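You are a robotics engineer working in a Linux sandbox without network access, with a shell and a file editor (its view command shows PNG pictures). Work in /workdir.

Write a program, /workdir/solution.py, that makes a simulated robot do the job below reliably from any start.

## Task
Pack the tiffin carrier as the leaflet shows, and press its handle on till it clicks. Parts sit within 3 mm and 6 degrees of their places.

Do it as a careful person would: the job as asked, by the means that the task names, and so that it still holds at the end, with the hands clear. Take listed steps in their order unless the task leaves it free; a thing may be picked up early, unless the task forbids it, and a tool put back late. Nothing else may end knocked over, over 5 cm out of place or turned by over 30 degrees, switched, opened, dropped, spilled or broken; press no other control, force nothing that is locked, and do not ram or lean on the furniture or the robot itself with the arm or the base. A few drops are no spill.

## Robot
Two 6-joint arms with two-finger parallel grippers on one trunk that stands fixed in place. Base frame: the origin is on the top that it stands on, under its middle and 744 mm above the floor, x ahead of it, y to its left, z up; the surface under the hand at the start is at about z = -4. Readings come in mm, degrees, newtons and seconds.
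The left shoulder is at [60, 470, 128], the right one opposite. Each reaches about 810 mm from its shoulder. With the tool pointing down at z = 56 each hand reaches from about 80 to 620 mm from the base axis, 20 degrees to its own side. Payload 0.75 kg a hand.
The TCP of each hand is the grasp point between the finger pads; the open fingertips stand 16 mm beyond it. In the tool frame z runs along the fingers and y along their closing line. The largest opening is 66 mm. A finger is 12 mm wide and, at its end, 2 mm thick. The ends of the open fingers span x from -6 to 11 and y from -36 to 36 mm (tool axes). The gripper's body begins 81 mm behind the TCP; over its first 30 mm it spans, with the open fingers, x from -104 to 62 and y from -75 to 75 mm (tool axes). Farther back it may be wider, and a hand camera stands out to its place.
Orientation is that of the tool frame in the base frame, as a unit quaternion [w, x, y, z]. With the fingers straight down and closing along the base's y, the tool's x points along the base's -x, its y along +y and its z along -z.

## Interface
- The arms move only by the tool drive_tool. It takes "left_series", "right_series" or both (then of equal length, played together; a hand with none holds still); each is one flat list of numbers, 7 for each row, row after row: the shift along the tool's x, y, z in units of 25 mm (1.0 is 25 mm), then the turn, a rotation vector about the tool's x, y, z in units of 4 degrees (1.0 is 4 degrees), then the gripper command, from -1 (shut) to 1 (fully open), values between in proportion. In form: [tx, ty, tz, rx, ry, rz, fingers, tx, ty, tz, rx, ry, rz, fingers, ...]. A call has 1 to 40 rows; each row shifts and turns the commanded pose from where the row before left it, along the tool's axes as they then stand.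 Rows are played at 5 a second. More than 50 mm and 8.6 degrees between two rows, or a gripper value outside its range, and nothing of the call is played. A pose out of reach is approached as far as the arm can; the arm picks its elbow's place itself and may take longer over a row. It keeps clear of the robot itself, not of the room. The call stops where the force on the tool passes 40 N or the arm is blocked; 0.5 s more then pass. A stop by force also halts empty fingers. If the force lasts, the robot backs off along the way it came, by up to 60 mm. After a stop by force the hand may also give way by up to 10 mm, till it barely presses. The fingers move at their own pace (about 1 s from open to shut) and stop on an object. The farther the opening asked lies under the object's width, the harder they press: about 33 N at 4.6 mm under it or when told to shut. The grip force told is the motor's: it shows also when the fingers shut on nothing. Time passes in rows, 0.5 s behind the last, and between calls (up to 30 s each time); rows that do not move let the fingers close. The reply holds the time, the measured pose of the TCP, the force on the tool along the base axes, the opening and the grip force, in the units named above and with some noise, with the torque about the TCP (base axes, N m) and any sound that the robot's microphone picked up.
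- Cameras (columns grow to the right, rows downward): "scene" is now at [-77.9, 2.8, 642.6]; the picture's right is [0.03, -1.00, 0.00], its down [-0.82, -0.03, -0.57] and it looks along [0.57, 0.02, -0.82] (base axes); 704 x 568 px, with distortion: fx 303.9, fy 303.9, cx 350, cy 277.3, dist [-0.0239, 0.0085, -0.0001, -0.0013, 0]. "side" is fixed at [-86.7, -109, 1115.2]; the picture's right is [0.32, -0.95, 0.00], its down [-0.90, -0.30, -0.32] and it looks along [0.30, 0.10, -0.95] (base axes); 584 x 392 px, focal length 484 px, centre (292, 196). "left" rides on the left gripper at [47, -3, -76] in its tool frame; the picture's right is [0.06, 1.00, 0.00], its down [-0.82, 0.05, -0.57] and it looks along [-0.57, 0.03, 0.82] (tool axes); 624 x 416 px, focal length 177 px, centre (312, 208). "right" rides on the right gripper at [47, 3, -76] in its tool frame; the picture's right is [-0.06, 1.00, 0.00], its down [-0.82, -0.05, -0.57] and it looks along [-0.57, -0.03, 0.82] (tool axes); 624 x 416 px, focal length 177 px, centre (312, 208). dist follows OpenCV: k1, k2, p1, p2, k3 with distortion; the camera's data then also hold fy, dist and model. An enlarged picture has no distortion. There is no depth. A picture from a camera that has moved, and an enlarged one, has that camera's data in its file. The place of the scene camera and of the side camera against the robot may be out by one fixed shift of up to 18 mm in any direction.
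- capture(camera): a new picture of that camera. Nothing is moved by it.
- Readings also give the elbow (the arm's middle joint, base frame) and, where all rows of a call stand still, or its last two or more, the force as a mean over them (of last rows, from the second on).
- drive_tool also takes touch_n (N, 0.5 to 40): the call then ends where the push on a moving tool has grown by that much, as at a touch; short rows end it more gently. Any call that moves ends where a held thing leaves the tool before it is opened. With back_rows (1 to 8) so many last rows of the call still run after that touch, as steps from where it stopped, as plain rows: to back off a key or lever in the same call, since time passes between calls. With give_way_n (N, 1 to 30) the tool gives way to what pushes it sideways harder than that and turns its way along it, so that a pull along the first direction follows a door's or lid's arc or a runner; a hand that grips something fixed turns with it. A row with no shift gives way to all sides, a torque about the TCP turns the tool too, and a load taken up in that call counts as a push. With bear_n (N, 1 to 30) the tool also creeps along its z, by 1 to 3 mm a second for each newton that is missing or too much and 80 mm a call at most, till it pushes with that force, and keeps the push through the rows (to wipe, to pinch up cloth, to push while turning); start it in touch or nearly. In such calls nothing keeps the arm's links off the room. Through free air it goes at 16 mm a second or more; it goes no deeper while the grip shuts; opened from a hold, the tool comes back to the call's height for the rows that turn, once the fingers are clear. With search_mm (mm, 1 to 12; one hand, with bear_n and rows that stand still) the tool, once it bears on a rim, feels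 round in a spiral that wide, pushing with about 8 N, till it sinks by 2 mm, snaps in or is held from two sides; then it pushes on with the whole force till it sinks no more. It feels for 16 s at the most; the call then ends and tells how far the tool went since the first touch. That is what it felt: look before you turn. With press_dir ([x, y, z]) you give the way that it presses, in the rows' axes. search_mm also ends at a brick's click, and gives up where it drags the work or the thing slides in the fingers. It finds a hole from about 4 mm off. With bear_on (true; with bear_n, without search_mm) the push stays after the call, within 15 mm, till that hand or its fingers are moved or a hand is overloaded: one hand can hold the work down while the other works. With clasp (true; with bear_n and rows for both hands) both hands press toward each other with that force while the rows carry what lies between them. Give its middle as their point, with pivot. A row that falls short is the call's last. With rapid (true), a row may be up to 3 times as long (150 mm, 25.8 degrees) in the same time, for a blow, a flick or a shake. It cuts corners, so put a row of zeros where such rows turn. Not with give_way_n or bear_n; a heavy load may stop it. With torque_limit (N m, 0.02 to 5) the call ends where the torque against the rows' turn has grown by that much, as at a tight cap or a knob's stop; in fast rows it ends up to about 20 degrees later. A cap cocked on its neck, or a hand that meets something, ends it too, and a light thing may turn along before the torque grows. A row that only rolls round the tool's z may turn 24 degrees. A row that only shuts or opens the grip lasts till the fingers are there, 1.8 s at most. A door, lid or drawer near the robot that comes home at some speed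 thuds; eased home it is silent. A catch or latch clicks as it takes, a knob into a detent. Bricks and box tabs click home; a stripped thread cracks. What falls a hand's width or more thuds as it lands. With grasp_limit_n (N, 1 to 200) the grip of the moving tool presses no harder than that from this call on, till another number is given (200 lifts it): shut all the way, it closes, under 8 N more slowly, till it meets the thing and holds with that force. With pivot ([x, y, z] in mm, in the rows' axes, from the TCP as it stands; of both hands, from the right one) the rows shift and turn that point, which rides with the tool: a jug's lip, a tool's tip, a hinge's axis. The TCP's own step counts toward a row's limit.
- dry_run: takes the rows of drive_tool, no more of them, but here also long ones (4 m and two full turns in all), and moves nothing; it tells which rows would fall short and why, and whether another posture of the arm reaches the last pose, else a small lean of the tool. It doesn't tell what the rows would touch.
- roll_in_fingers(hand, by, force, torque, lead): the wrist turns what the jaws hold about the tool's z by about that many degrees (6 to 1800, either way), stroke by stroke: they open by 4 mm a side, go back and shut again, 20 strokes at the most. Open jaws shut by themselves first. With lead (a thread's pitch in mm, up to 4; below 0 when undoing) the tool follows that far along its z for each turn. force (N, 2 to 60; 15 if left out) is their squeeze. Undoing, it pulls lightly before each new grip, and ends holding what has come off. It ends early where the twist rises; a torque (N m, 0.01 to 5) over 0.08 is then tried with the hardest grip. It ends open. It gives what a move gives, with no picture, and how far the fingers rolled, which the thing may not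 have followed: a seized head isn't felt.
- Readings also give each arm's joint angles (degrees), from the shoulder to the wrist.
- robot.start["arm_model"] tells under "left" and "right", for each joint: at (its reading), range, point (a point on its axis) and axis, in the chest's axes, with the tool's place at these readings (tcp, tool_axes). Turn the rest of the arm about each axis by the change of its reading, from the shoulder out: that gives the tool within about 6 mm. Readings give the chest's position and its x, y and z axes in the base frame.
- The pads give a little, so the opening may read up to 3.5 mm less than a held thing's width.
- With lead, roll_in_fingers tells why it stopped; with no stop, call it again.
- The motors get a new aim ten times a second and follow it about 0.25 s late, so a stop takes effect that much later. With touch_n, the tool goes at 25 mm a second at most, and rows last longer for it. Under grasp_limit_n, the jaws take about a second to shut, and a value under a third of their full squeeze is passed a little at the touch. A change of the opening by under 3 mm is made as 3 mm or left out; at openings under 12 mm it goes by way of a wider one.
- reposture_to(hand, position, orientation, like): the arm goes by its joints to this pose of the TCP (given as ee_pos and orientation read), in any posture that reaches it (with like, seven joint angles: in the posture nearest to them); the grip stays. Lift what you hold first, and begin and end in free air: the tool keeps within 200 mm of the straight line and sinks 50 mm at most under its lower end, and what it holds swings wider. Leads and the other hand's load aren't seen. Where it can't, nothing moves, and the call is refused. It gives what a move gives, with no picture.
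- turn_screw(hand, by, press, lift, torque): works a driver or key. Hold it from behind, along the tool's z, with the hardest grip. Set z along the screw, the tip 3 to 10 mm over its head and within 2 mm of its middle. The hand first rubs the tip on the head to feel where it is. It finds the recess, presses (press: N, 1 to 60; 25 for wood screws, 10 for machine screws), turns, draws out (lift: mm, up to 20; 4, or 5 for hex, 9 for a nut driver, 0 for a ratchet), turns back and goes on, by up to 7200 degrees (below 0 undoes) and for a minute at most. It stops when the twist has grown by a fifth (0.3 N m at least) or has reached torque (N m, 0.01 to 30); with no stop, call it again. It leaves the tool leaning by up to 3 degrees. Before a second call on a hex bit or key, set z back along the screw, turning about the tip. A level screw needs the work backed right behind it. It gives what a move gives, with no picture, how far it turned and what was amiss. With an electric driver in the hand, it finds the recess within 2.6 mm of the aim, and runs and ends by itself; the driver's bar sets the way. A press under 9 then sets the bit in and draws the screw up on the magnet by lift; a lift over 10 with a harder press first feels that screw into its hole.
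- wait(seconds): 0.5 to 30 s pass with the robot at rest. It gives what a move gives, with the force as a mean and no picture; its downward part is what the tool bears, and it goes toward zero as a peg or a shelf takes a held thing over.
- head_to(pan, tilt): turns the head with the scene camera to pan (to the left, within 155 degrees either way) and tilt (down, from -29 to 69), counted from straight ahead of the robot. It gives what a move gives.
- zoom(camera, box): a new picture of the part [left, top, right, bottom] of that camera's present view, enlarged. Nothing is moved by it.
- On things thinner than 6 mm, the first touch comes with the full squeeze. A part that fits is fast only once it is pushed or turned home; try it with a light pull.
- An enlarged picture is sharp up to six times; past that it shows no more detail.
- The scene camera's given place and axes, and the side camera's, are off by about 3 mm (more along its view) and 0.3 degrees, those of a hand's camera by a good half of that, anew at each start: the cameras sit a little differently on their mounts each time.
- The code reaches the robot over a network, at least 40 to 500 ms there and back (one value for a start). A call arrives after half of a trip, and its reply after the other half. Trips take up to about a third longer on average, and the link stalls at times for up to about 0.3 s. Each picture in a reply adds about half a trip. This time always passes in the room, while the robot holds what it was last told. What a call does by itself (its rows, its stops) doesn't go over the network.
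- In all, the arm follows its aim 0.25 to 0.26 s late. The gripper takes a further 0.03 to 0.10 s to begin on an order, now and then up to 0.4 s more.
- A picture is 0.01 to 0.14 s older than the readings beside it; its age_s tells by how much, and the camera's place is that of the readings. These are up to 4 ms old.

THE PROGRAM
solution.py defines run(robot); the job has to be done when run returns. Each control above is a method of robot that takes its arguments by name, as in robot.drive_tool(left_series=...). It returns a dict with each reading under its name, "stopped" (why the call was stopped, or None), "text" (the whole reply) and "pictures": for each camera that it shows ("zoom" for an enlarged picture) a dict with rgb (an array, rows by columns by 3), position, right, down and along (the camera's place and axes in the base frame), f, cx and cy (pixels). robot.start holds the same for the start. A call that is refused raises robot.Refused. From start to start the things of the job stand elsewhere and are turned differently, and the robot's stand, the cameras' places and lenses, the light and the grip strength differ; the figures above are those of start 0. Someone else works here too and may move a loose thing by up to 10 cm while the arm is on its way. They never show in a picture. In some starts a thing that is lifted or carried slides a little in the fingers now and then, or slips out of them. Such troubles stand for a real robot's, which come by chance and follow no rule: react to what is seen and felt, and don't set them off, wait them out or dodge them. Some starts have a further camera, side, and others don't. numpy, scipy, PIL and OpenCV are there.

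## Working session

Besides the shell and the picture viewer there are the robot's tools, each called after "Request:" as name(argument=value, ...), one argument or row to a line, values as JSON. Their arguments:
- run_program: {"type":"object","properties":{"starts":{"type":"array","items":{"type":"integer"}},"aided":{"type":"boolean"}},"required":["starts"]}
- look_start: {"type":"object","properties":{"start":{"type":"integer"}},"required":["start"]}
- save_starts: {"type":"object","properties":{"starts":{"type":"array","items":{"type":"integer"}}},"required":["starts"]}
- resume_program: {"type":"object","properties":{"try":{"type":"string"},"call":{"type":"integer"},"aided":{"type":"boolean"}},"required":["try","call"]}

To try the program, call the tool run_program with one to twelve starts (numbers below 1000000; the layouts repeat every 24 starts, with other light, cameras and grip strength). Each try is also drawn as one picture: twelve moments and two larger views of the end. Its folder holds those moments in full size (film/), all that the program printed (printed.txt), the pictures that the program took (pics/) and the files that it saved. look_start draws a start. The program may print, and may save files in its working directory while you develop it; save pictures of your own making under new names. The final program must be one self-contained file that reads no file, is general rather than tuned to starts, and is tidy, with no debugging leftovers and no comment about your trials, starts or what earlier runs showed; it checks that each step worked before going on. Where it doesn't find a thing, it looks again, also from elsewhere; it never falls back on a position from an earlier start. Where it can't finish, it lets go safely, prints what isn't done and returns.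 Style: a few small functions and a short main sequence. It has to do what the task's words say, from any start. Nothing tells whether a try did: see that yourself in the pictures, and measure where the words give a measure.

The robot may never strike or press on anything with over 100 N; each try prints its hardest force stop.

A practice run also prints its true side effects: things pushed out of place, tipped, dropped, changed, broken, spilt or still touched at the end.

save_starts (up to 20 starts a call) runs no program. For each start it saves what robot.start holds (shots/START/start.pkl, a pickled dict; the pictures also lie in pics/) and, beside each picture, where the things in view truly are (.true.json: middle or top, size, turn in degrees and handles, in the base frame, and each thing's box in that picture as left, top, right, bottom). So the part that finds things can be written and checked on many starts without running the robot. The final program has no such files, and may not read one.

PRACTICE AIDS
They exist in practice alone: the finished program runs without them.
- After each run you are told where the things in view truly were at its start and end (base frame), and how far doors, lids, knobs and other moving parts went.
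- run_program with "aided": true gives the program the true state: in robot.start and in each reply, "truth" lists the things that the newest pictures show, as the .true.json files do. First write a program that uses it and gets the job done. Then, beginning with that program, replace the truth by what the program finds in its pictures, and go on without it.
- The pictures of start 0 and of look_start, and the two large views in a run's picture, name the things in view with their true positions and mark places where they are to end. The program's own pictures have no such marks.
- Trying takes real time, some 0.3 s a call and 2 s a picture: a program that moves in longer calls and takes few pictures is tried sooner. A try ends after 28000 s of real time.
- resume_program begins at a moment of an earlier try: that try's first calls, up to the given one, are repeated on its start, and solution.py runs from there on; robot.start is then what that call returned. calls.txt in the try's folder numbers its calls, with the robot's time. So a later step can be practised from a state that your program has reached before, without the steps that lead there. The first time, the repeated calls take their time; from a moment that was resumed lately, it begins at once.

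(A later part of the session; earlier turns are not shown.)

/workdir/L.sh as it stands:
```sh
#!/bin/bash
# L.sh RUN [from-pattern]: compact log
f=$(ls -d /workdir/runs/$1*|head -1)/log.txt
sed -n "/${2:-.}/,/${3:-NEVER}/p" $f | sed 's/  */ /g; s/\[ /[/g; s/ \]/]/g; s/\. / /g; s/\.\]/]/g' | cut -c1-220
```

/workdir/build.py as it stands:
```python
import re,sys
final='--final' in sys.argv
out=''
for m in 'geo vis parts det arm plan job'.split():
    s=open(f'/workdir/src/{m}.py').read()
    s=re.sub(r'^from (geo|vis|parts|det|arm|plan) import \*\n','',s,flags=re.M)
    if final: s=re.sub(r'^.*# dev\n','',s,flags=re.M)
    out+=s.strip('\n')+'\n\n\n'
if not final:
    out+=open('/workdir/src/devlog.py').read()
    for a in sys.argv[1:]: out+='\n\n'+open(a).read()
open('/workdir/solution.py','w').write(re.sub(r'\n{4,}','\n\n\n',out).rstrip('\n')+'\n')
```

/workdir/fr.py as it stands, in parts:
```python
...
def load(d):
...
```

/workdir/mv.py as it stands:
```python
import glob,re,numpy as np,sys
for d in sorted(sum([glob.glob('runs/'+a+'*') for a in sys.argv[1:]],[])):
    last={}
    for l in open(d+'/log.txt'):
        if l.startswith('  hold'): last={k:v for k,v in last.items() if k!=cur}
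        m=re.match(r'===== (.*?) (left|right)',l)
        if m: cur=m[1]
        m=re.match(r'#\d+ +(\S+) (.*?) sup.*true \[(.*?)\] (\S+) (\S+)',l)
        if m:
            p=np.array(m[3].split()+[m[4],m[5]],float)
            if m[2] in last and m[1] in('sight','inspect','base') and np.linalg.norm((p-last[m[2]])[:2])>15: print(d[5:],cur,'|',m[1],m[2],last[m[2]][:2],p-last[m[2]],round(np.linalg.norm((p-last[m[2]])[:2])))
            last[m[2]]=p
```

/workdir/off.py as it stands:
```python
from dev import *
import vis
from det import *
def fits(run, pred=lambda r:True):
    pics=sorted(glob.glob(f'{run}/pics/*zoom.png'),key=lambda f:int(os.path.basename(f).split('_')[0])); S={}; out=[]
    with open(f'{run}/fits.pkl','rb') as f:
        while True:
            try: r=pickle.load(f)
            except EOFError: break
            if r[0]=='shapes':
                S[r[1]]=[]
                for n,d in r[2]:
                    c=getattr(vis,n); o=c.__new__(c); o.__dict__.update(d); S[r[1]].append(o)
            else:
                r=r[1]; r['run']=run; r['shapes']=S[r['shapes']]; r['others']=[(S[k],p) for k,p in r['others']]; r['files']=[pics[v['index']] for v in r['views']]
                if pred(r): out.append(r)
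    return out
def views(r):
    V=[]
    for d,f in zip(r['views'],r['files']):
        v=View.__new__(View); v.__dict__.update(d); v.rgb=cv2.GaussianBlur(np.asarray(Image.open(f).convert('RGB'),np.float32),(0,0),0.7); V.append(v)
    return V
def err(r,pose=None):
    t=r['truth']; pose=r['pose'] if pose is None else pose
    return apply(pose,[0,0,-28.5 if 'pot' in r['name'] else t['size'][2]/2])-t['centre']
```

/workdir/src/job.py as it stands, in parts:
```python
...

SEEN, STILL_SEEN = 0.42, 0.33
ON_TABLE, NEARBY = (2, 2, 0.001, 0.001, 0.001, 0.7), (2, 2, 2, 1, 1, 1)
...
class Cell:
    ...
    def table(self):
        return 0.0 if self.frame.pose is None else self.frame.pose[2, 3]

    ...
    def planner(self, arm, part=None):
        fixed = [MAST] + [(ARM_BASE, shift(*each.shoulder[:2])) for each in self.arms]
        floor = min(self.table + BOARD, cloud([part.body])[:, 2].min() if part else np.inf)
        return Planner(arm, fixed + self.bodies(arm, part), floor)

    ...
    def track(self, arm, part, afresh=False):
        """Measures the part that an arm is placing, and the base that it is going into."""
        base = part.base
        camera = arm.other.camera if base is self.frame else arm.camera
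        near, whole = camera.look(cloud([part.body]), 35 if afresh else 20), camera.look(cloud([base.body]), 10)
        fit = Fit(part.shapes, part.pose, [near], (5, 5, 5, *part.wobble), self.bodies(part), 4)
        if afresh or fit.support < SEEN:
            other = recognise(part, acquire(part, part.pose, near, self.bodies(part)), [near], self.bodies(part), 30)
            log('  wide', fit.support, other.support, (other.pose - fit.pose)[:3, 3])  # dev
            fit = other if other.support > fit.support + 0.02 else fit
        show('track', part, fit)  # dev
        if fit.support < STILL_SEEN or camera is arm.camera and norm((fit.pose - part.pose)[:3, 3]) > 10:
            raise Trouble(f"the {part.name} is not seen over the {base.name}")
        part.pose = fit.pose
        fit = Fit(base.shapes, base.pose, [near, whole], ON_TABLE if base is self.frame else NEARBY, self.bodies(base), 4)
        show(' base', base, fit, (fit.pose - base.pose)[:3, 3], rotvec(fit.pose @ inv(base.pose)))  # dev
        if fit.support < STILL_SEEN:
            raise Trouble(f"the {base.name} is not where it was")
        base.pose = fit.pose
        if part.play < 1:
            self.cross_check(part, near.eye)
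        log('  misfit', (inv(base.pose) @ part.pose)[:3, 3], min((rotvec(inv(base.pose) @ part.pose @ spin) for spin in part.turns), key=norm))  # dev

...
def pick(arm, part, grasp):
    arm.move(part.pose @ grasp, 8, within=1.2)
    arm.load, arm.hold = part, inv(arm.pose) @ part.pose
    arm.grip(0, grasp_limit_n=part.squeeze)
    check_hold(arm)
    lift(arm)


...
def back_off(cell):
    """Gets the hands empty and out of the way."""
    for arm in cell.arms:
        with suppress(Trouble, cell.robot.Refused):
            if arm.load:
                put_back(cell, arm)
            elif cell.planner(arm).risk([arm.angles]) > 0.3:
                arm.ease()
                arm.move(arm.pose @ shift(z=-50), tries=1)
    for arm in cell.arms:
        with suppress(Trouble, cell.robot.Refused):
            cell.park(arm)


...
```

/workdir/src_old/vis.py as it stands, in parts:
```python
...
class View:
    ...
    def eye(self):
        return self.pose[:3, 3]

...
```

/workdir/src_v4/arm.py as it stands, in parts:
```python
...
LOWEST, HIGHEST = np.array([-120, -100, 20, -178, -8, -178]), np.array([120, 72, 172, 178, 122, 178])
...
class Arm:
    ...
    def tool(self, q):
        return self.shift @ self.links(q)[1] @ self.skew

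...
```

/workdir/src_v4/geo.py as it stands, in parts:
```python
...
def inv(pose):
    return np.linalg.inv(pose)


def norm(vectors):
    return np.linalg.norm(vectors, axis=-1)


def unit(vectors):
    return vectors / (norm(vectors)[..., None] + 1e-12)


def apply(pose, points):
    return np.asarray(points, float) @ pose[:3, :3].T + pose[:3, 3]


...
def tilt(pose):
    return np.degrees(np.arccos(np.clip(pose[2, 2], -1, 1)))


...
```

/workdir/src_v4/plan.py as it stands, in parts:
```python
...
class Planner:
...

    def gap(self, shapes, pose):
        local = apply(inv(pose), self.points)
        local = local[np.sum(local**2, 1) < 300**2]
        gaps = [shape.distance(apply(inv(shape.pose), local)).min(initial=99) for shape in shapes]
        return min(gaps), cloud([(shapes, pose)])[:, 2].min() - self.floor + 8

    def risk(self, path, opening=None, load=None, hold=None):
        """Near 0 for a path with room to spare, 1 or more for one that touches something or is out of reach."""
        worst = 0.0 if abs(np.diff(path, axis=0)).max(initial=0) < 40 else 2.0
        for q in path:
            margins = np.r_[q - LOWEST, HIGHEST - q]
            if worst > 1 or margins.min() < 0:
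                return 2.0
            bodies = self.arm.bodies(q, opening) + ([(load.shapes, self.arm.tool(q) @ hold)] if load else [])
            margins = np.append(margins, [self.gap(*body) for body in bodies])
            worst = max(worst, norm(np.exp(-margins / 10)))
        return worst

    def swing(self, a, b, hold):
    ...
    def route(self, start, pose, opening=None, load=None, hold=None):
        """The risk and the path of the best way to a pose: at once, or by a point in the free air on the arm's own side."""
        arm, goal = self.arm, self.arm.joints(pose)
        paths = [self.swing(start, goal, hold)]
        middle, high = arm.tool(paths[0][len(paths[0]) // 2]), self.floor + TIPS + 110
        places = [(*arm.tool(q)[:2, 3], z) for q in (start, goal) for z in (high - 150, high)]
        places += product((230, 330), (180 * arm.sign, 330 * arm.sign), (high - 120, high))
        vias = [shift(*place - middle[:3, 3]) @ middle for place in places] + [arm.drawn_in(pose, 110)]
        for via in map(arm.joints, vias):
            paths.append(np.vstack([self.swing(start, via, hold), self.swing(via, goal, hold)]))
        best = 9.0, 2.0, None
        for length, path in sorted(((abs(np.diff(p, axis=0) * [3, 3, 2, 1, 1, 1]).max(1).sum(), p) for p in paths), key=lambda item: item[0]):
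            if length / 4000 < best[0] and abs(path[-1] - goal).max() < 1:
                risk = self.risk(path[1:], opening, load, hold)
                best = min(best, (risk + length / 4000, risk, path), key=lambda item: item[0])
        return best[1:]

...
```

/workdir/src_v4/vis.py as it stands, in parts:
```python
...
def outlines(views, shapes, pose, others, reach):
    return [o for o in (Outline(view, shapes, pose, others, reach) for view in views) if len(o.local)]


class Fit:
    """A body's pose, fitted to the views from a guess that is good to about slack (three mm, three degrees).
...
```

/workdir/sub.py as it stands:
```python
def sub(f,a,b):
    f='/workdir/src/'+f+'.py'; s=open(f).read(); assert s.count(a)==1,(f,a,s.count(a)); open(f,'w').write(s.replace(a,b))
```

```bash
cd /workdir && export OMP_NUM_THREADS=1 && python3 mv.py 015 016 017 018 019 021 2>&1 | cut -c1-150 | tail -30; grep "track lid" runs/021_start55/log.txt | cut -c1-60; cat > lid1.py <<'E'
from off import *
import collections
S=collections.defaultdict(list)
for run in sorted(glob.glob('runs/019*')+glob.glob('runs/021*')):
    for r in fits(run,lambda r:r['name']=='lid'):
        f=Fit(r['shapes'],r['pose'],views(r),r['slack'],r['others'],1.5)
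        o=f.outlines[0]; L=o.local; rad=norm(L[:,:2]); eye=apply(inv(f.pose),o.view.eye); near=(L[:,:2]@unit(eye[:2]))>0
        for key in set(zip(rad.round(0),np.where(rad>20,L[:,2].round(0),np.where(L[:,2]>35,35,np.where(L[:,2]<18.6,18,25))),near)):
            m=(rad.round(0)==key[0])&(np.where(rad>20,L[:,2].round(0),np.where(L[:,2]>35,35,np.where(L[:,2]<18.6,18,25)))==key[1])&(near==key[2])
            S[(r['tag'],)+tuple(map(float,key))].append((o.length[m].sum(),o.sure[m].mean(),'55' in run))
for k in sorted(S):
    v=np.array(S[k]); print(k,len(v),v[:,:2].mean(0).round(2),v[v[:,2]>0,1].mean().round(2) if v[:,2].any() else '')
E
python3 lid1.py
```

```text
016_start27 sauce cup | base pink pot [337. 358.] [ 17. -54.   0.  -1.   0.] 57
016_start47 blue pot | sight blue pot [ 401. -267.] [-54. -36.   0.   0.   0.] 65
017_start34 blue pot | sight blue pot [ 431. -158.] [-79. -59.   0.   1.   0.] 99
017_start42 green pot | base frame [409. -69.] [ 8. 13. -1. 11. -1.] 15
018_start41 lid | sight lid [ 156. -233.] [ 48.  39.  -2. -10.  -2.] 62
019_start15 sauce cup | sight sauce cup [426. 432.] [-43. -45.   0.  -3.   0.] 62
019_start26 sauce cup | sight sauce cup [425. 385.] [-16. -15.   0.   0.   0.] 22
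019_start26 sauce cup | sight sauce cup [409. 370.] [-33. -31.   0.  -1.   0.] 45
021_start58 green pot | sight green pot [415. 290.] [-20.  48.   0.   1.   0.] 52
021_start59 blue pot | sight blue pot [ 392. -299.] [-21. -85.   0.   0.   0.] 88
#147 track lid sup 0.35 [(153, 0.38)] | true [387.  57. 320.
#149 track lid sup 0.35 [(139, 0.37)] | true [396.  66. 294.
#151 track lid sup 0.32 [(139, 0.35)] | true [395.  69. 293.
#159 track lid sup 0.33 [(149, 0.37)] | true [389.  56. 318.
#161 track lid sup 0.31 [(137, 0.34)] | true [395.  68. 293.
#168 track lid sup 0.34 [(151, 0.38)] | true [389.  54. 319.
#170 track lid sup 0.33 [(140, 0.36)] | true [395.  67. 296.
#172 track lid sup 0.55 [(122, 0.63)] | true [394.  67. 244.
#174 track lid sup 0.63 [(117, 0.7)] | true [392.  71. 233.]
#176 track lid sup 0.54 [(118, 0.62)] | true [393.  69. 243.
#178 track lid sup 0.51 [(111, 0.54)] | true [395.  72. 222.
#180 track lid sup 0.46 [(110, 0.51)] | true [394.  69. 224.
#182 track lid sup 0.48 [(193, 0.5)] | true [394.  69. 222.]
('inspect', 12.0, 18.0, 0.0) 35 [1.16 0.5 ] 0.66
('inspect', 12.0, 18.0, 1.0) 37 [19.15  0.45] 0.42
('inspect', 12.0, 25.0, 1.0) 37 [5.71 0.6 ] 0.52
('inspect', 12.0, 35.0, 0.0) 37 [19.13  0.79] 0.75
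('inspect', 12.0, 35.0, 1.0) 37 [19.11  0.46] 0.31
('inspect', 55.0, 7.0, 1.0) 37 [40.61  0.71] 0.6
('inspect', 55.0, 10.0, 0.0) 37 [43.27  0.98] 0.98
('inspect', 55.0, 10.0, 1.0) 37 [43.08  0.76] 0.72
('sight', 12.0, 18.0, 0.0) 27 [0.53 0.73] 0.65
('sight', 12.0, 18.0, 1.0) 38 [15.68  0.66] 0.66
('sight', 12.0, 25.0, 1.0) 38 [10.68  0.57] 0.42
('sight', 12.0, 35.0, 0.0) 38 [15.67  0.85] 0.8
('sight', 12.0, 35.0, 1.0) 38 [14.79  0.36] 0.25
('sight', 48.0, 0.0, 1.0) 15 [6.11 0.64] 0.67
('sight', 55.0, 7.0, 1.0) 38 [27.69  0.83] 0.85
('sight', 55.0, 10.0, 0.0) 38 [32.89  0.69] 0.78
('sight', 55.0, 10.0, 1.0) 38 [35.97  0.9 ] 0.89
('track', 12.0, 18.0, 0.0) 46 [0.53 0.53] 0.39
('track', 12.0, 18.0, 1.0) 80 [11.21  0.57] 0.56
('track', 12.0, 25.0, 1.0) 78 [4.78 0.66] 0.81
('track', 12.0, 35.0, 0.0) 77 [7.69 0.53] 0.35
('track', 12.0, 35.0, 1.0) 72 [7.68 0.44] 0.54
('track', 48.0, 0.0, 1.0) 71 [11.99  0.75] 0.31
('track', 55.0, 7.0, 1.0) 108 [28.97  0.58] 0.36
('track', 55.0, 10.0, 0.0) 108 [22.18  0.77] 0.72
('track', 55.0, 10.0, 1.0) 108 [31.2   0.65] 0.45
```

```bash
cd /workdir && ./L.sh 022_start66 "EXP 54 -1" "EXP 48 3 0.5" | cut -c1-200; echo; ./L.sh 022_start1 "EXP 54 2 0.5" "EXP 54 4 0.5" | cut -c1-200; grep -i "refus" runs/022_start*/calls.txt | head -5 | cut -c1-300; tail -5 runs/022_start66/calls.txt | cut -c1-200
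```

```text
EXP 54 -1 1.5 dz 0.2 open 6.0>5.6 pitch 1.9 roll -0.5 yaw 16.0 sup 0.64 2
 move left [1.34 -2.42 2.21] [-0.04 -0.24 -0.04] [-0.21 0.02 -0.54 0.49 0.33 -0.57] [1.2, -1.0, 2.7]
 move left [-0.84 -0.94 1.18] [0.02 0.26 -0.45] [0.04 -0.13 -0.25 2.43 -0.1 -2.28] [9.0, -8.0, -5.9]
 move left [0.59 -0.24 1.37] [-0.03 -0.31 0.23] [-0.16 -0.17 -0.03 -0.42 0.38 0.29] [8.2, -6.3, -4.0]
 move left [-0.71 0.2 1.14] [-0.29 -0.14 -0.06] [0.08 -0.27 0.19 -0.59 -0.16 0.57] [8.7, -6.5, -1.9]
travel left [330 470 300] risk 2.0 [-30.25 -16 140.49 104.65 -24.47 -85.93] [0 -16.38 93.05 0.3 103.42 0.07]
#21 inspect green pot sup 0.72 [(369, 0.72)] 0.87283975 | true [416 156 36] -99.0 0 err [10.7 7.7 -3.4] -0.3
#22 inspect sauce cup sup 0.49 [(12, 0.99)] 0.22211061 | true [432 279 25] 32.0 0 err [15.5 10.5 -8.7] -32.0
#23 inspect sauce cup sup 0.14 [(61, 0.16)] 0.7942775 | true [432 279 25] 32.0 0 err [18.3 -74 -6.1] -32.0
#24 inspect sauce cup sup 0.12 [(118, 0.14)] 0.5379943 | true [432 279 25] 32.0 0 err [-3 -193.8 -2.3] -32.0
#25 inspect sauce cup sup 0.12 [(96, 0.14)] 0.6574237 | true [432 279 25] 32.0 0 err [-170 85.7 -5.9] -32.0
travel left [351.76 162.99 108.91] risk 2.0 [-30.25 -16 140.49 104.65 -24.47 -85.93] [-48.23 -4.45 132.98 36.68 4.51 -38.76]
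EXP 48 1 0.5 the left arm has no clear way
 move left [0.63 0.04 0.89] [-0.15 -0.15 0.05] [0.11 -0.02 -0.05 -0.28 -0.02 0.28] [9.3, -5.9, -0.2]
travel left [330 470 300] risk 2.0 [-23.96 -26.8 142.35 118.92 -32.82 -98.65] [0 -16.38 93.05 0.3 103.42 0.07]
#26 inspect green pot sup 0.71 [(369, 0.71)] 0.87877506 | true [416 156 36] -99.0 0 err [11.1 7.9 -3.7] -0.3
travel left [350.42 164.89 108.64] risk 2.0 [-23.96 -26.8 142.35 118.92 -32.82 -98.65] [-48.18 -4.81 133.46 37.17 4.39 -39.22]
EXP 48 1 3 the left arm has no clear way
 move left [-0.79 0.72 -0.95] [0.17 -0.1 -0.04] [0.06 -0.19 0.24 0.1 0.02 0.15] [2.4, -3.9, -5.9]
travel left [330 470 300] risk 2.0 [-15.18 -36.67 142.48 126.83 -44.97 -104.51] [0 -16.38 93.05 0.3 103.42 0.07]
#27 inspect green pot sup 0.7 [(369, 0.7)] 0.8801236 | true [416 156 36] -99.0 0 err [11.1 7.9 -3.7] -0.3
travel left [352.18 163.12 110.65] risk 2.0 [-15.18 -36.67 142.48 126.83 -44.97 -104.51] [-48.15 -4.66 132.8 33.29 4.8 -35.31]
EXP 48 3 0.5 the left arm has no clear way

EXP 54 2 0.5 dz -0.1 open 5.3>5.3 pitch -0.3 roll -0.4 yaw -18.8 sup 0.49 1
 move left [2.02 0.86 1.08] [-0.1 -0.11 -0.02] [0.42 -0.07 -0.09 0.67 0.22 -0.34] [-5.9, 7.2, 1.4]
 move left [0.51 -0.69 1.25] [-0.1 -0.15 -0.04] [-0.01 -0.06 -0.12 0.01 -0.01 0.05] [-0.5, 2.0, -3.1]
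 move left [-0.45 -1.81 5.84] [-0.42 -0.74 -0.15] [-0.42 -0.67 -0.16 -0.27 -0.43 0.38] [6.8, -7.1, -3.5]
 move left [0.51 -0.28 -0.69] [-0.26 -0.24 0.12] [-0.04 0.25 0.17 1.43 -0.09 -1.65] [6.0, -7.8, -1.3]
travel left [330 470 300] risk 2.0 [-61.28 -17.18 144.23 -95.73 -28.37 75.13] [-0.94 -16.14 92.18 0.18 104.03 -0.98]
#50 inspect green pot sup 0.73 [(305, 0.74)] 0.9694012 | true [416 225 32] -90.0 0 err [6.4 0.3 -5.9] -0.4
#51 inspect sauce cup sup 0.0 [] 0.1686508 | true [431 391 20] -52.0 0 err [10.5 4 -10.2] 52.0
travel left [342.6 229.88 97.77] risk 2.0 [-61.28 -17.18 144.23 -95.73 -28.37 75.13] [-38.66 -11.75 147.02 -151.17 10.29 155.22]
EXP 54 2 3 the left arm has no clear way
 move left [0.68 1.57 0.92] [-0.05 0.13 -0.04] [0.51 -0.45 0.04 -0.66 0.36 0.98] [4.5, -8.4, 0.0]
travel left [330 470 300] risk 2.0 [-68.47 -28.69 146.24 -112 -36.51 89.65] [-0.94 -16.14 92.18 0.18 104.03 -0.98]
#52 inspect green pot sup 0.72 [(370, 0.73)] 0.96280223 | true [416 225 32] -90.0 0 err [6.2 0.1 -5.7] -0.3
#53 inspect sauce cup sup 0.63 [(52, 0.79)] 0.38673583 | true [431 391 20] -52.0 0 err [11.4 4.7 -11.3] 52.0
travel left [340.65 231.41 97.93] risk 2.0 [-68.47 -28.69 146.24 -112 -36.51 89.65] [-38.67 -12.25 147.46 -151.05 10.24 155.08]
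EXP 54 2 5.5 the left arm has no clear way
 move left [-0.71 0.57 -0.37] [0.22 -0.36 0.08] [-0.6 0.03 0.19 0.55 -0.63 -0.59] [3.1, -0.8, -7.0]
travel left [330 470 300] risk 2.0 [-79.91 -38.39 146.19 -120.38 -50.55 95.51] [-0.94 -16.14 92.18 0.18 104.03 -0.98]
#54 inspect green pot sup 0.71 [(370, 0.71)] 0.9645756 | true [416 225 32] -90.0 0 err [6.2 0.1 -5.7] -0.3
#55 inspect pink pot sup 0.44 [(76, 0.5)] 0.5928356 | true [226 434 32] 65.0 0 err [10.2 0.2 -9.4] 32.0
travel left [344.15 227.86 99.97] risk 2.0 [-79.91 -38.39 146.19 -120.38 -50.55 95.51] [-38.83 -11.7 146.37 -150.22 9.71 154.13]
EXP 54 4 0.5 the left arm has no clear way
152 232.4 s drive_tool
153 232.7 s zoom
154 233.2 s zoom
155 233.8 s zoom
156 235.8 s drive_tool
```

```bash
cd /workdir && export OMP_NUM_THREADS=1 && python3 - <<'E'
from sub import sub
sub('plan','''    def risk(self, path, opening=None, load=None, hold=None):
        """Near 0 for a path with room to spare, 1 or more for one that touches something or is out of reach."""
        worst = 0.0 if abs(np.diff(path, axis=0)).max(initial=0) < 40 else 2.0
        for q in path:
            margins = np.r_[q - LOWEST, HIGHEST - q]
            if worst > 1 or margins.min() < 0:
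                return 2.0
            bodies = self.arm.bodies(q, opening) + ([(load.shapes, self.arm.tool(q) @ hold)] if load else [])
            margins = np.append(margins, [self.gap(*body) for body in bodies])
            worst = max(worst, norm(np.exp(-margins / 10)))
        return worst
''','''    def margins(self, q, opening, load, hold):
        bodies = self.arm.bodies(q, opening) + ([(load.shapes, self.arm.tool(q) @ hold)] if load else [])
        return np.concatenate([q - LOWEST, HIGHEST - q, *[self.gaps(*body) for body in bodies]])

    def risk(self, path, opening, load=None, hold=None, leaving=False):
        """Near 0 for a path with room to spare, 1 or more for one that touches something or is out of reach.

        With leaving, a tight place at the start does not count for as long as the path leads away from it.
        """
        worst, before = 2.0 * np.any(abs(np.diff(path, axis=0)) > 40), -np.inf
        for q in path:
            if worst < 1:
                margins = self.margins(q, opening, load, hold)
                leaving, before = leaving & (margins > before), margins
                worst = max(worst, norm(np.exp(-margins / 10) * ~leaving))
        return min(worst, 2.0)
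''')
sub('plan','''    def gap(self, shapes, pose):
''','''    def gaps(self, shapes, pose):
        """How far a body is from the others, and from the table."""
''')
sub('plan',"risk = self.risk(path[1:], opening, load, hold)","risk = self.risk(path, opening, load, hold, leaving=True)")
sub('job',"elif cell.planner(arm).risk([arm.angles]) > 0.3:","elif min(cell.planner(arm).gaps(*arm.bodies()[0])) < 20:")
sub('job',"SEEN, STILL_SEEN = 0.42, 0.33","SEEN, STILL_SEEN, SEEN_IN_HAND = 0.42, 0.33, 0.25")
sub('job',"if fit.support < STILL_SEEN or camera is arm.camera and","if fit.support < SEEN_IN_HAND or camera is arm.camera and")
E
(python3 t3.py 0 1 2 3 4 5 30 7 8 9 10 11 > /tmp/a.txt & python3 t3.py 12 13 14 15 16 17 18 19 20 22 23 > /tmp/b.txt; wait; cat /tmp/a.txt /tmp/b.txt)
```

```text
0 yell 0.71 L42 4s | gree 0.53 L48 2s | blue 0.35 L36 2s | sauc 0.35 L0 3s | pink 0.52 L36 4s | lid 0.28 L50 2s | hand 0.23 L33 2s
1 yell 0.41 L48 3s | gree 0.58 L48 3s | blue 0.51 L36 2s | sauc 0.40 L0 3s | pink 0.36 L36 2s | lid 0.34 L50 2s | hand 0.24 L33 2s
2 yell 0.51 L42 6s | gree 0.51 L48 2s | blue 0.38 L36 2s | sauc 0.36 L0 3s | pink 0.44 L42 2s | lid 0.33 L40 2s | hand 0.27 L47 2s
3 yell 0.48 L48 6s | gree 0.52 L54 1s | blue 0.34 L36 3s | sauc 0.33 L0 3s | pink 0.69 L48 1s | lid 0.27 L30 3s | hand 0.35 L47 2s
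4 yell 0.56 L36 3s | gree 0.54 L54 1s | blue 0.36 L36 3s | sauc 0.35 L0 2s | pink 0.38 L48 1s | lid 0.32 L20 3s | hand 0.70 L94 1s
5 yell 0.54 L42 3s | gree 0.62 L48 1s | blue 0.33 L36 3s | sauc 0.77 L20 1s | pink 0.40 L54 1s | lid 0.28 L30 3s | hand 0.30 L52 2s
30 yell 0.46 L36 3s | gree 0.52 L48 1s | blue 0.36 L36 2s | sauc 0.38 L0 3s | pink 0.43 L48 1s | lid 0.35 L20 3s | hand 0.31 L52 2s
7 yell 1.03/9.00 L48 4s | gree 0.47 L48 4s | blue 0.41 L48 1s | sauc 0.38 L0 3s | pink 0.34 L36 2s | lid 0.47 L50 2s | hand 0.28 L33 2s
8 yell 0.46 L48 2s | gree 0.46 L48 4s | blue 0.51 L48 2s | sauc 0.40 L0 2s | pink 0.31 L36 2s | lid 0.41 L50 2s | hand 0.22 L33 3s
9 yell 0.80 L42 3s | gree 0.50 L48 3s | blue 0.43 L36 2s | sauc 0.36 L0 2s | pink 0.47 L36 3s | lid 0.32 L50 3s | hand 0.22 L33 3s
10 yell 0.72 L48 3s | gree 0.46 L48 4s | blue 0.50 L48 2s | sauc 0.34 L0 3s | pink 0.43 L36 2s | lid 0.34 L50 2s | hand 0.29 L33 2s
11 yell 0.50 L36 4s | gree 0.68 L54 1s | blue 0.40 L36 3s | sauc 0.34 L0 2s | pink 0.75 L48 1s | lid 0.29 L30 3s | hand 0.31 L52 1s
12 yell 0.56 L42 4s | gree 0.58 L48 2s | blue 0.41 L36 2s | sauc 0.35 L0 3s | pink 0.41 L36 2s | lid 0.30 L40 3s | hand 0.32 L33 2s
13 yell 0.38 L48 4s | gree 0.62 L54 1s | blue 0.38 L36 3s | sauc 0.34 L0 3s | pink 1.40/9.00 L48 6s | lid 0.38 L30 3s | hand 0.39 L52 1s
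14 yell 0.43 L48 4s | gree 0.47 L42 2s | blue 0.36 L42 2s | sauc 0.35 L0 2s | pink 0.37 L36 2s | lid 0.37 L50 3s | hand 0.27 L47 3s
15 yell 0.47 L48 2s | gree 0.48 L48 4s | blue 0.51 L54 1s | sauc 0.35 L0 3s | pink 0.37 L36 3s | lid 0.58 L50 1s | hand 0.22 L33 2s
16 yell 0.42 L48 4s | gree 0.65 L48 2s | blue 0.45 L36 2s | sauc 0.34 L0 3s | pink 0.34 L42 2s | lid 0.27 L40 3s | hand 0.26 L45 2s
17 yell 0.49 L36 3s | gree 0.70 L48 1s | blue 0.36 L36 2s | sauc 0.36 L0 3s | pink 0.79 L54 3s | lid 0.27 L40 3s | hand 0.34 L47 1s
18 yell 0.37 L48 5s | gree 0.75 L54 1s | blue 0.39 L36 3s | sauc 0.34 L0 3s | pink 0.52 L54 2s | lid 0.34 L30 3s | hand 0.33 L52 2s
19 yell 0.50 L48 4s | gree 0.46 L48 3s | blue 0.40 L36 2s | sauc 0.34 L0 3s | pink 0.64 L42 3s | lid 0.31 L50 3s | hand 0.25 L33 2s
20 yell 0.43 L48 6s | gree 0.75 L42 1s | blue 0.35 L36 3s | sauc 0.34 L0 3s | pink 0.39 L48 2s | lid 0.30 L30 3s | hand 0.26 L47 2s
22 yell 0.38 L48 3s | gree 0.39 L48 2s | blue 0.50 L48 2s | sauc 0.35 L0 3s | pink 0.48 L42 3s | lid 0.43 L50 2s | hand 0.38 L85 2s
23 yell 0.49 L42 3s | gree 0.59 L48 2s | blue 0.37 L36 2s | sauc 0.38 L0 3s | pink 0.96/9.00 L48 6s | lid 0.28 L40 3s | hand 0.27 L47 2s
```

```bash
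cd /workdir && export OMP_NUM_THREADS=1 && python3 - <<'E'
from sub import sub
sub('plan','''            slant = (180 - tilt(grasp)) / 500
            options += [(risk + end + slant, spin @ grasp, last @ inv(spin)) for end, last in ends if risk < 1]
''','''            options += [(risk + end + doubt, spin @ grasp, last @ inv(spin)) for end, last in ends if risk < 1]
''')
sub('plan','''        ends = []
''','''        ends, doubt = [], (180 - tilt(grasp)) / 500 + sum(np.allclose(grasp[2], other[2]) for other in part.tried) / 10
''')
sub('parts',"self.base, self.seat, self.stops, self.play, self.squeeze, self.home = base, seat, stops, play, squeeze, None",
"self.base, self.seat, self.stops, self.play, self.squeeze = base, seat, stops, play, squeeze\n        self.home, self.tried = None, []")
sub('job','''def pick(arm, part, grasp):
''','''def pick(arm, part, grasp):
    part.tried.append(grasp)
''')
E
python3 t3.py 18 && python3 build.py
```

```text
18 yell 0.37 L48 4s | gree 0.75 L54 1s | blue 0.39 L36 2s | sauc 0.34 L0 2s | pink 0.52 L54 2s | lid 0.34 L30 3s | hand 0.33 L52 1s
```

Request:
run_program(
  starts=[66,65,53,59,37,47,55,42],
  aided=true,
)

```text
start 66: the program ran to its end; ended at 947 s after 510 calls; force stops 0; side effects: none; picture: runs/023_start66/film.png
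truly, at the start (base frame, mm): tiffin frame middle [409.0, -67.0, 128.0], turned -80.0 degrees; yellow tiffin pot middle [412.0, -481.0, 36.0], turned 168.0 degrees; green tiffin pot middle [417.0, 157.0, 36.0], turned -111.0 degrees; blue tiffin pot middle [440.0, -287.0, 36.0], turned -68.0 degrees; pink tiffin pot middle [297.0, 358.0, 36.0], turned 41.0 degrees; chilli sauce cup middle [432.0, 279.0, 25.0], turned 32.0 degrees; tiffin lid middle [195.0, -302.0, 26.0], turned -44.0 degrees; carrying handle middle [265.0, 195.0, 36.0], turned -21.0 degrees; tiffin parts board middle [362.0, 248.0, 3.0], turned -111.0 degrees; tiffin leaflet middle [621.0, -61.0, 131.0], turned -93.0 degrees; tiffin parts board middle [384.0, -375.0, 3.0], turned -68.0 degrees
truly, at the end (base frame, mm): tiffin frame middle [410.0, -68.0, 128.0], turned -80.0 degrees; yellow tiffin pot middle [411.0, -69.0, 31.0], turned 100.0 degrees; green tiffin pot middle [410.0, -69.0, 81.0], turned -80.0 degrees; blue tiffin pot middle [411.0, -68.0, 131.0], turned -81.0 degrees; pink tiffin pot middle [411.0, -68.0, 181.0], turned -80.0 degrees; chilli sauce cup middle [411.0, -69.0, 182.0], turned 75.0 degrees; tiffin lid middle [411.0, -67.0, 221.0], turned 144.0 degrees; carrying handle middle [410.0, -68.0, 270.0], turned -80.0 degrees; tiffin parts board middle [384.0, -375.0, 3.0], turned -68.0 degrees; tiffin parts board middle [362.0, 248.0, 3.0], turned -111.0 degrees
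Setback: the blue pot is not where it was
Setback: the left arm was stopped: stopped in row 11 (left hand): the held thing left the tool; the commanded pose is now the measured one
Setback: the lid does not come into line
Setback: the right arm was stopped: stopped in row 6 (right hand): the held thing left the tool; the commanded pose is now the measured one
The tiffin carrier is packed, and its handle has clicked.

start 65: the program ran to its end; ended at 564 s after 387 calls; force stops 0; side effects: none; picture: runs/023_start65/film.png
truly, at the start (base frame, mm): tiffin frame middle [392.0, -62.0, 125.0], turned -86.0 degrees; yellow tiffin pot middle [376.0, -465.0, 33.0], turned -105.0 degrees; green tiffin pot middle [423.0, 162.0, 33.0], turned -99.0 degrees; blue tiffin pot middle [413.0, -266.0, 33.0], turned -74.0 degrees; pink tiffin pot middle [237.0, 355.0, 33.0], turned 125.0 degrees; chilli sauce cup middle [427.0, 286.0, 22.0], turned -137.0 degrees; tiffin lid middle [156.0, -233.0, 19.0], turned 77.0 degrees; carrying handle middle [267.0, 167.0, 33.0], turned -9.0 degrees; tiffin parts board middle [350.0, 240.0, 0.0], turned -99.0 degrees; tiffin leaflet middle [627.0, -55.0, 127.0], turned -92.0 degrees; tiffin parts board middle [348.0, -347.0, 0.0], turned -74.0 degrees
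truly, at the end (base frame, mm): tiffin frame middle [393.0, -60.0, 125.0], turned -86.0 degrees; yellow tiffin pot middle [394.0, -60.0, 28.0], turned -87.0 degrees; green tiffin pot middle [393.0, -60.0, 78.0], turned -87.0 degrees; blue tiffin pot middle [393.0, -60.0, 128.0], turned -87.0 degrees; pink tiffin pot middle [393.0, -61.0, 178.0], turned 93.0 degrees; chilli sauce cup middle [393.0, -60.0, 178.0], turned 107.0 degrees; tiffin lid middle [392.0, -61.0, 217.0], turned -70.0 degrees; carrying handle middle [393.0, -60.0, 266.0], turned -86.0 degrees; tiffin parts board middle [348.0, -347.0, 0.0], turned -74.0 degrees; tiffin parts board middle [350.0, 240.0, 0.0], turned -99.0 degrees
The tiffin carrier is packed, and its handle has clicked.

start 53: the program ran to its end; ended at 849 s after 476 calls; force stops 0; side effects: none; picture: runs/023_start53/film.png
truly, at the start (base frame, mm): tiffin frame middle [371.0, -80.0, 129.0], turned -91.0 degrees; yellow tiffin pot middle [248.0, -477.0, 37.0], turned -65.0 degrees; green tiffin pot middle [451.0, 145.0, 37.0], turned -104.0 degrees; blue tiffin pot middle [410.0, -371.0, 37.0], turned 140.0 degrees; pink tiffin pot middle [535.0, 317.0, 37.0], turned -89.0 degrees; chilli sauce cup middle [490.0, 2.0, 15.0], turned -87.0 degrees; tiffin lid middle [200.0, -252.0, 26.0], turned 13.0 degrees; carrying handle middle [296.0, 163.0, 37.0], turned -14.0 degrees; tiffin parts board middle [384.0, 228.0, 3.0], turned -104.0 degrees; tiffin parts board middle [351.0, -348.0, 3.0], turned -80.0 degrees; tiffin leaflet middle [621.0, -85.0, 131.0], turned -91.0 degrees
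truly, at the end (base frame, mm): tiffin frame middle [374.0, -75.0, 129.0], turned -92.0 degrees; yellow tiffin pot middle [374.0, -75.0, 32.0], turned 89.0 degrees; green tiffin pot middle [373.0, -75.0, 82.0], turned -92.0 degrees; blue tiffin pot middle [374.0, -75.0, 132.0], turned 88.0 degrees; pink tiffin pot middle [374.0, -76.0, 182.0], turned -91.0 degrees; chilli sauce cup middle [373.0, -75.0, 182.0], turned -58.0 degrees; tiffin lid middle [374.0, -77.0, 221.0], turned -136.0 degrees; carrying handle middle [374.0, -75.0, 270.0], turned -92.0 degrees; tiffin parts board middle [351.0, -348.0, 3.0], turned -80.0 degrees; tiffin parts board middle [384.0, 228.0, 3.0], turned -104.0 degrees
Setback: the handle is not seen over the frame
The tiffin carrier is packed, and its handle has clicked.

start 59: the program ran to its end; ended at 698 s after 443 calls; force stops 0; side effects: none; picture: runs/023_start59/film.png
truly, at the start (base frame, mm): tiffin frame middle [355.0, -95.0, 122.0], turned -97.0 degrees; yellow tiffin pot middle [254.0, -498.0, 30.0], turned 49.0 degrees; green tiffin pot middle [401.0, 122.0, 30.0], turned -101.0 degrees; blue tiffin pot middle [392.0, -299.0, 30.0], turned -82.0 degrees; pink tiffin pot middle [238.0, 319.0, 30.0], turned 71.0 degrees; chilli sauce cup middle [398.0, 239.0, 18.0], turned -124.0 degrees; tiffin lid middle [220.0, -307.0, 19.0], turned 167.0 degrees; carrying handle middle [245.0, 131.0, 30.0], turned -11.0 degrees; tiffin parts board middle [329.0, 202.0, -4.0], turned -101.0 degrees; tiffin parts board middle [317.0, -371.0, -4.0], turned -82.0 degrees; tiffin leaflet middle [589.0, -66.0, 124.0], turned -89.0 degrees
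truly, at the end (base frame, mm): tiffin frame middle [356.0, -92.0, 122.0], turned -97.0 degrees; yellow tiffin pot middle [356.0, -92.0, 25.0], turned -96.0 degrees; green tiffin pot middle [357.0, -91.0, 75.0], turned -97.0 degrees; blue tiffin pot middle [356.0, -91.0, 125.0], turned -97.0 degrees; pink tiffin pot middle [356.0, -92.0, 175.0], turned -97.0 degrees; chilli sauce cup middle [355.0, -91.0, 175.0], turned 79.0 degrees; tiffin lid middle [356.0, -93.0, 214.0], turned -140.0 degrees; carrying handle middle [356.0, -92.0, 263.0], turned 83.0 degrees; tiffin parts board middle [317.0, -371.0, -4.0], turned -82.0 degrees; tiffin parts board middle [329.0, 202.0, -4.0], turned -101.0 degrees
Setback: the green pot is not where it was
The tiffin carrier is packed, and its handle has clicked.

start 37: the program ran to its end; ended at 611 s after 392 calls; force stops 0; side effects: none; picture: runs/023_start37/film.png
truly, at the start (base frame, mm): tiffin frame middle [402.0, -83.0, 123.0], turned -93.0 degrees; yellow tiffin pot middle [260.0, -521.0, 31.0], turned 133.0 degrees; green tiffin pot middle [419.0, 140.0, 31.0], turned -103.0 degrees; blue tiffin pot middle [445.0, -352.0, 31.0], turned 7.0 degrees; pink tiffin pot middle [265.0, 334.0, 31.0], turned 102.0 degrees; chilli sauce cup middle [446.0, 282.0, 19.0], turned 32.0 degrees; tiffin lid middle [125.0, -294.0, 16.0], turned -91.0 degrees; carrying handle middle [264.0, 156.0, 31.0], turned -13.0 degrees; tiffin parts board middle [351.0, 223.0, -3.0], turned -103.0 degrees; tiffin parts board middle [341.0, -370.0, -3.0], turned -76.0 degrees; tiffin leaflet middle [614.0, -53.0, 125.0], turned -90.0 degrees
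truly, at the end (base frame, mm): tiffin frame middle [403.0, -83.0, 123.0], turned -94.0 degrees; yellow tiffin pot middle [404.0, -83.0, 26.0], turned -94.0 degrees; green tiffin pot middle [402.0, -83.0, 76.0], turned -94.0 degrees; blue tiffin pot middle [402.0, -83.0, 126.0], turned 86.0 degrees; pink tiffin pot middle [402.0, -82.0, 176.0], turned 86.0 degrees; chilli sauce cup middle [403.0, -81.0, 176.0], turned 14.0 degrees; tiffin lid middle [403.0, -83.0, 215.0], turned 86.0 degrees; carrying handle middle [403.0, -83.0, 264.0], turned 86.0 degrees; tiffin parts board middle [341.0, -370.0, -3.0], turned -76.0 degrees; tiffin parts board middle [351.0, 223.0, -3.0], turned -103.0 degrees
The tiffin carrier is packed, and its handle has clicked.

start 47: the program ran to its end; ended at 584 s after 389 calls; force stops 0; side effects: none; picture: runs/023_start47/film.png
truly, at the start (base frame, mm): tiffin frame middle [372.0, -48.0, 123.0], turned -90.0 degrees; yellow tiffin pot middle [341.0, -440.0, 31.0], turned 12.0 degrees; green tiffin pot middle [420.0, 171.0, 31.0], turned -100.0 degrees; blue tiffin pot middle [401.0, -267.0, 31.0], turned -73.0 degrees; pink tiffin pot middle [176.0, 330.0, 27.0], turned -84.0 degrees; chilli sauce cup middle [491.0, 269.0, 19.0], turned -32.0 degrees; tiffin lid middle [221.0, -289.0, 20.0], turned -163.0 degrees; carrying handle middle [264.0, 179.0, 31.0], turned -10.0 degrees; tiffin parts board middle [348.0, 251.0, -3.0], turned -100.0 degrees; tiffin parts board middle [338.0, -350.0, -3.0], turned -73.0 degrees; tiffin leaflet middle [620.0, -12.0, 125.0], turned -90.0 degrees
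truly, at the end (base frame, mm): tiffin frame middle [372.0, -48.0, 123.0], turned -91.0 degrees; yellow tiffin pot middle [372.0, -47.0, 25.0], turned 89.0 degrees; green tiffin pot middle [372.0, -47.0, 75.0], turned -91.0 degrees; blue tiffin pot middle [372.0, -47.0, 125.0], turned -90.0 degrees; pink tiffin pot middle [373.0, -48.0, 175.0], turned 89.0 degrees; chilli sauce cup middle [373.0, -48.0, 176.0], turned -34.0 degrees; tiffin lid middle [372.0, -47.0, 215.0], turned 56.0 degrees; carrying handle middle [372.0, -48.0, 264.0], turned -90.0 degrees; tiffin parts board middle [338.0, -350.0, -3.0], turned -73.0 degrees; tiffin parts board middle [348.0, 251.0, -3.0], turned -100.0 degrees
The tiffin carrier is packed, and its handle has clicked.

start 55: the program ran to its end; ended at 754 s after 428 calls; force stops 0; side effects: none; picture: runs/023_start55/film.png
truly, at the start (base frame, mm): tiffin frame middle [393.0, 67.0, 130.0], turned -73.0 degrees; yellow tiffin pot middle [274.0, -378.0, 38.0], turned -98.0 degrees; green tiffin pot middle [391.0, 307.0, 38.0], turned -105.0 degrees; blue tiffin pot middle [469.0, -260.0, 38.0], turned -136.0 degrees; pink tiffin pot middle [234.0, 530.0, 38.0], turned -140.0 degrees; chilli sauce cup middle [388.0, 467.0, 27.0], turned -50.0 degrees; tiffin lid middle [202.0, -150.0, 28.0], turned -95.0 degrees; carrying handle middle [236.0, 328.0, 38.0], turned -15.0 degrees; tiffin parts board middle [377.0, -209.0, 5.0], turned -72.0 degrees; tiffin parts board middle [326.0, 392.0, 5.0], turned -105.0 degrees
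truly, at the end (base frame, mm): tiffin frame middle [394.0, 67.0, 130.0], turned -73.0 degrees; yellow tiffin pot middle [395.0, 67.0, 33.0], turned 107.0 degrees; green tiffin pot middle [395.0, 66.0, 83.0], turned -73.0 degrees; blue tiffin pot middle [395.0, 67.0, 133.0], turned -73.0 degrees; pink tiffin pot middle [394.0, 67.0, 183.0], turned 106.0 degrees; chilli sauce cup middle [394.0, 68.0, 183.0], turned 176.0 degrees; tiffin lid middle [394.0, 68.0, 222.0], turned -113.0 degrees; carrying handle middle [394.0, 67.0, 271.0], turned -74.0 degrees; tiffin parts board middle [326.0, 392.0, 5.0], turned -105.0 degrees; tiffin parts board middle [377.0, -209.0, 5.0], turned -72.0 degrees
Setback: the right arm is held back
The tiffin carrier is packed, and its handle has clicked.

start 42: the program ran to its end; ended at 610 s after 395 calls; force stops 0; side effects: none; picture: runs/023_start42/film.png
truly, at the start (base frame, mm): tiffin frame middle [409.0, -67.0, 127.0], turned -80.0 degrees; yellow tiffin pot middle [411.0, -481.0, 35.0], turned 168.0 degrees; green tiffin pot middle [417.0, 157.0, 35.0], turned -111.0 degrees; blue tiffin pot middle [440.0, -287.0, 35.0], turned -68.0 degrees; pink tiffin pot middle [298.0, 358.0, 35.0], turned 41.0 degrees; chilli sauce cup middle [432.0, 279.0, 23.0], turned 32.0 degrees; tiffin lid middle [195.0, -303.0, 24.0], turned -44.0 degrees; carrying handle middle [266.0, 195.0, 35.0], turned -21.0 degrees; tiffin parts board middle [362.0, 248.0, 1.0], turned -111.0 degrees; tiffin leaflet middle [621.0, -62.0, 129.0], turned -93.0 degrees; tiffin parts board middle [384.0, -375.0, 1.0], turned -68.0 degrees
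truly, at the end (base frame, mm): tiffin frame middle [410.0, -67.0, 127.0], turned -80.0 degrees; yellow tiffin pot middle [410.0, -67.0, 30.0], turned 100.0 degrees; green tiffin pot middle [410.0, -67.0, 80.0], turned -81.0 degrees; blue tiffin pot middle [410.0, -66.0, 130.0], turned -80.0 degrees; pink tiffin pot middle [410.0, -67.0, 180.0], turned 100.0 degrees; chilli sauce cup middle [409.0, -66.0, 180.0], turned -107.0 degrees; tiffin lid middle [409.0, -67.0, 219.0], turned 16.0 degrees; carrying handle middle [410.0, -67.0, 268.0], turned -80.0 degrees; tiffin parts board middle [384.0, -375.0, 1.0], turned -68.0 degrees; tiffin parts board middle [362.0, 248.0, 1.0], turned -111.0 degrees
Setback: the blue pot is not where it was
The tiffin carrier is packed, and its handle has clicked.
```

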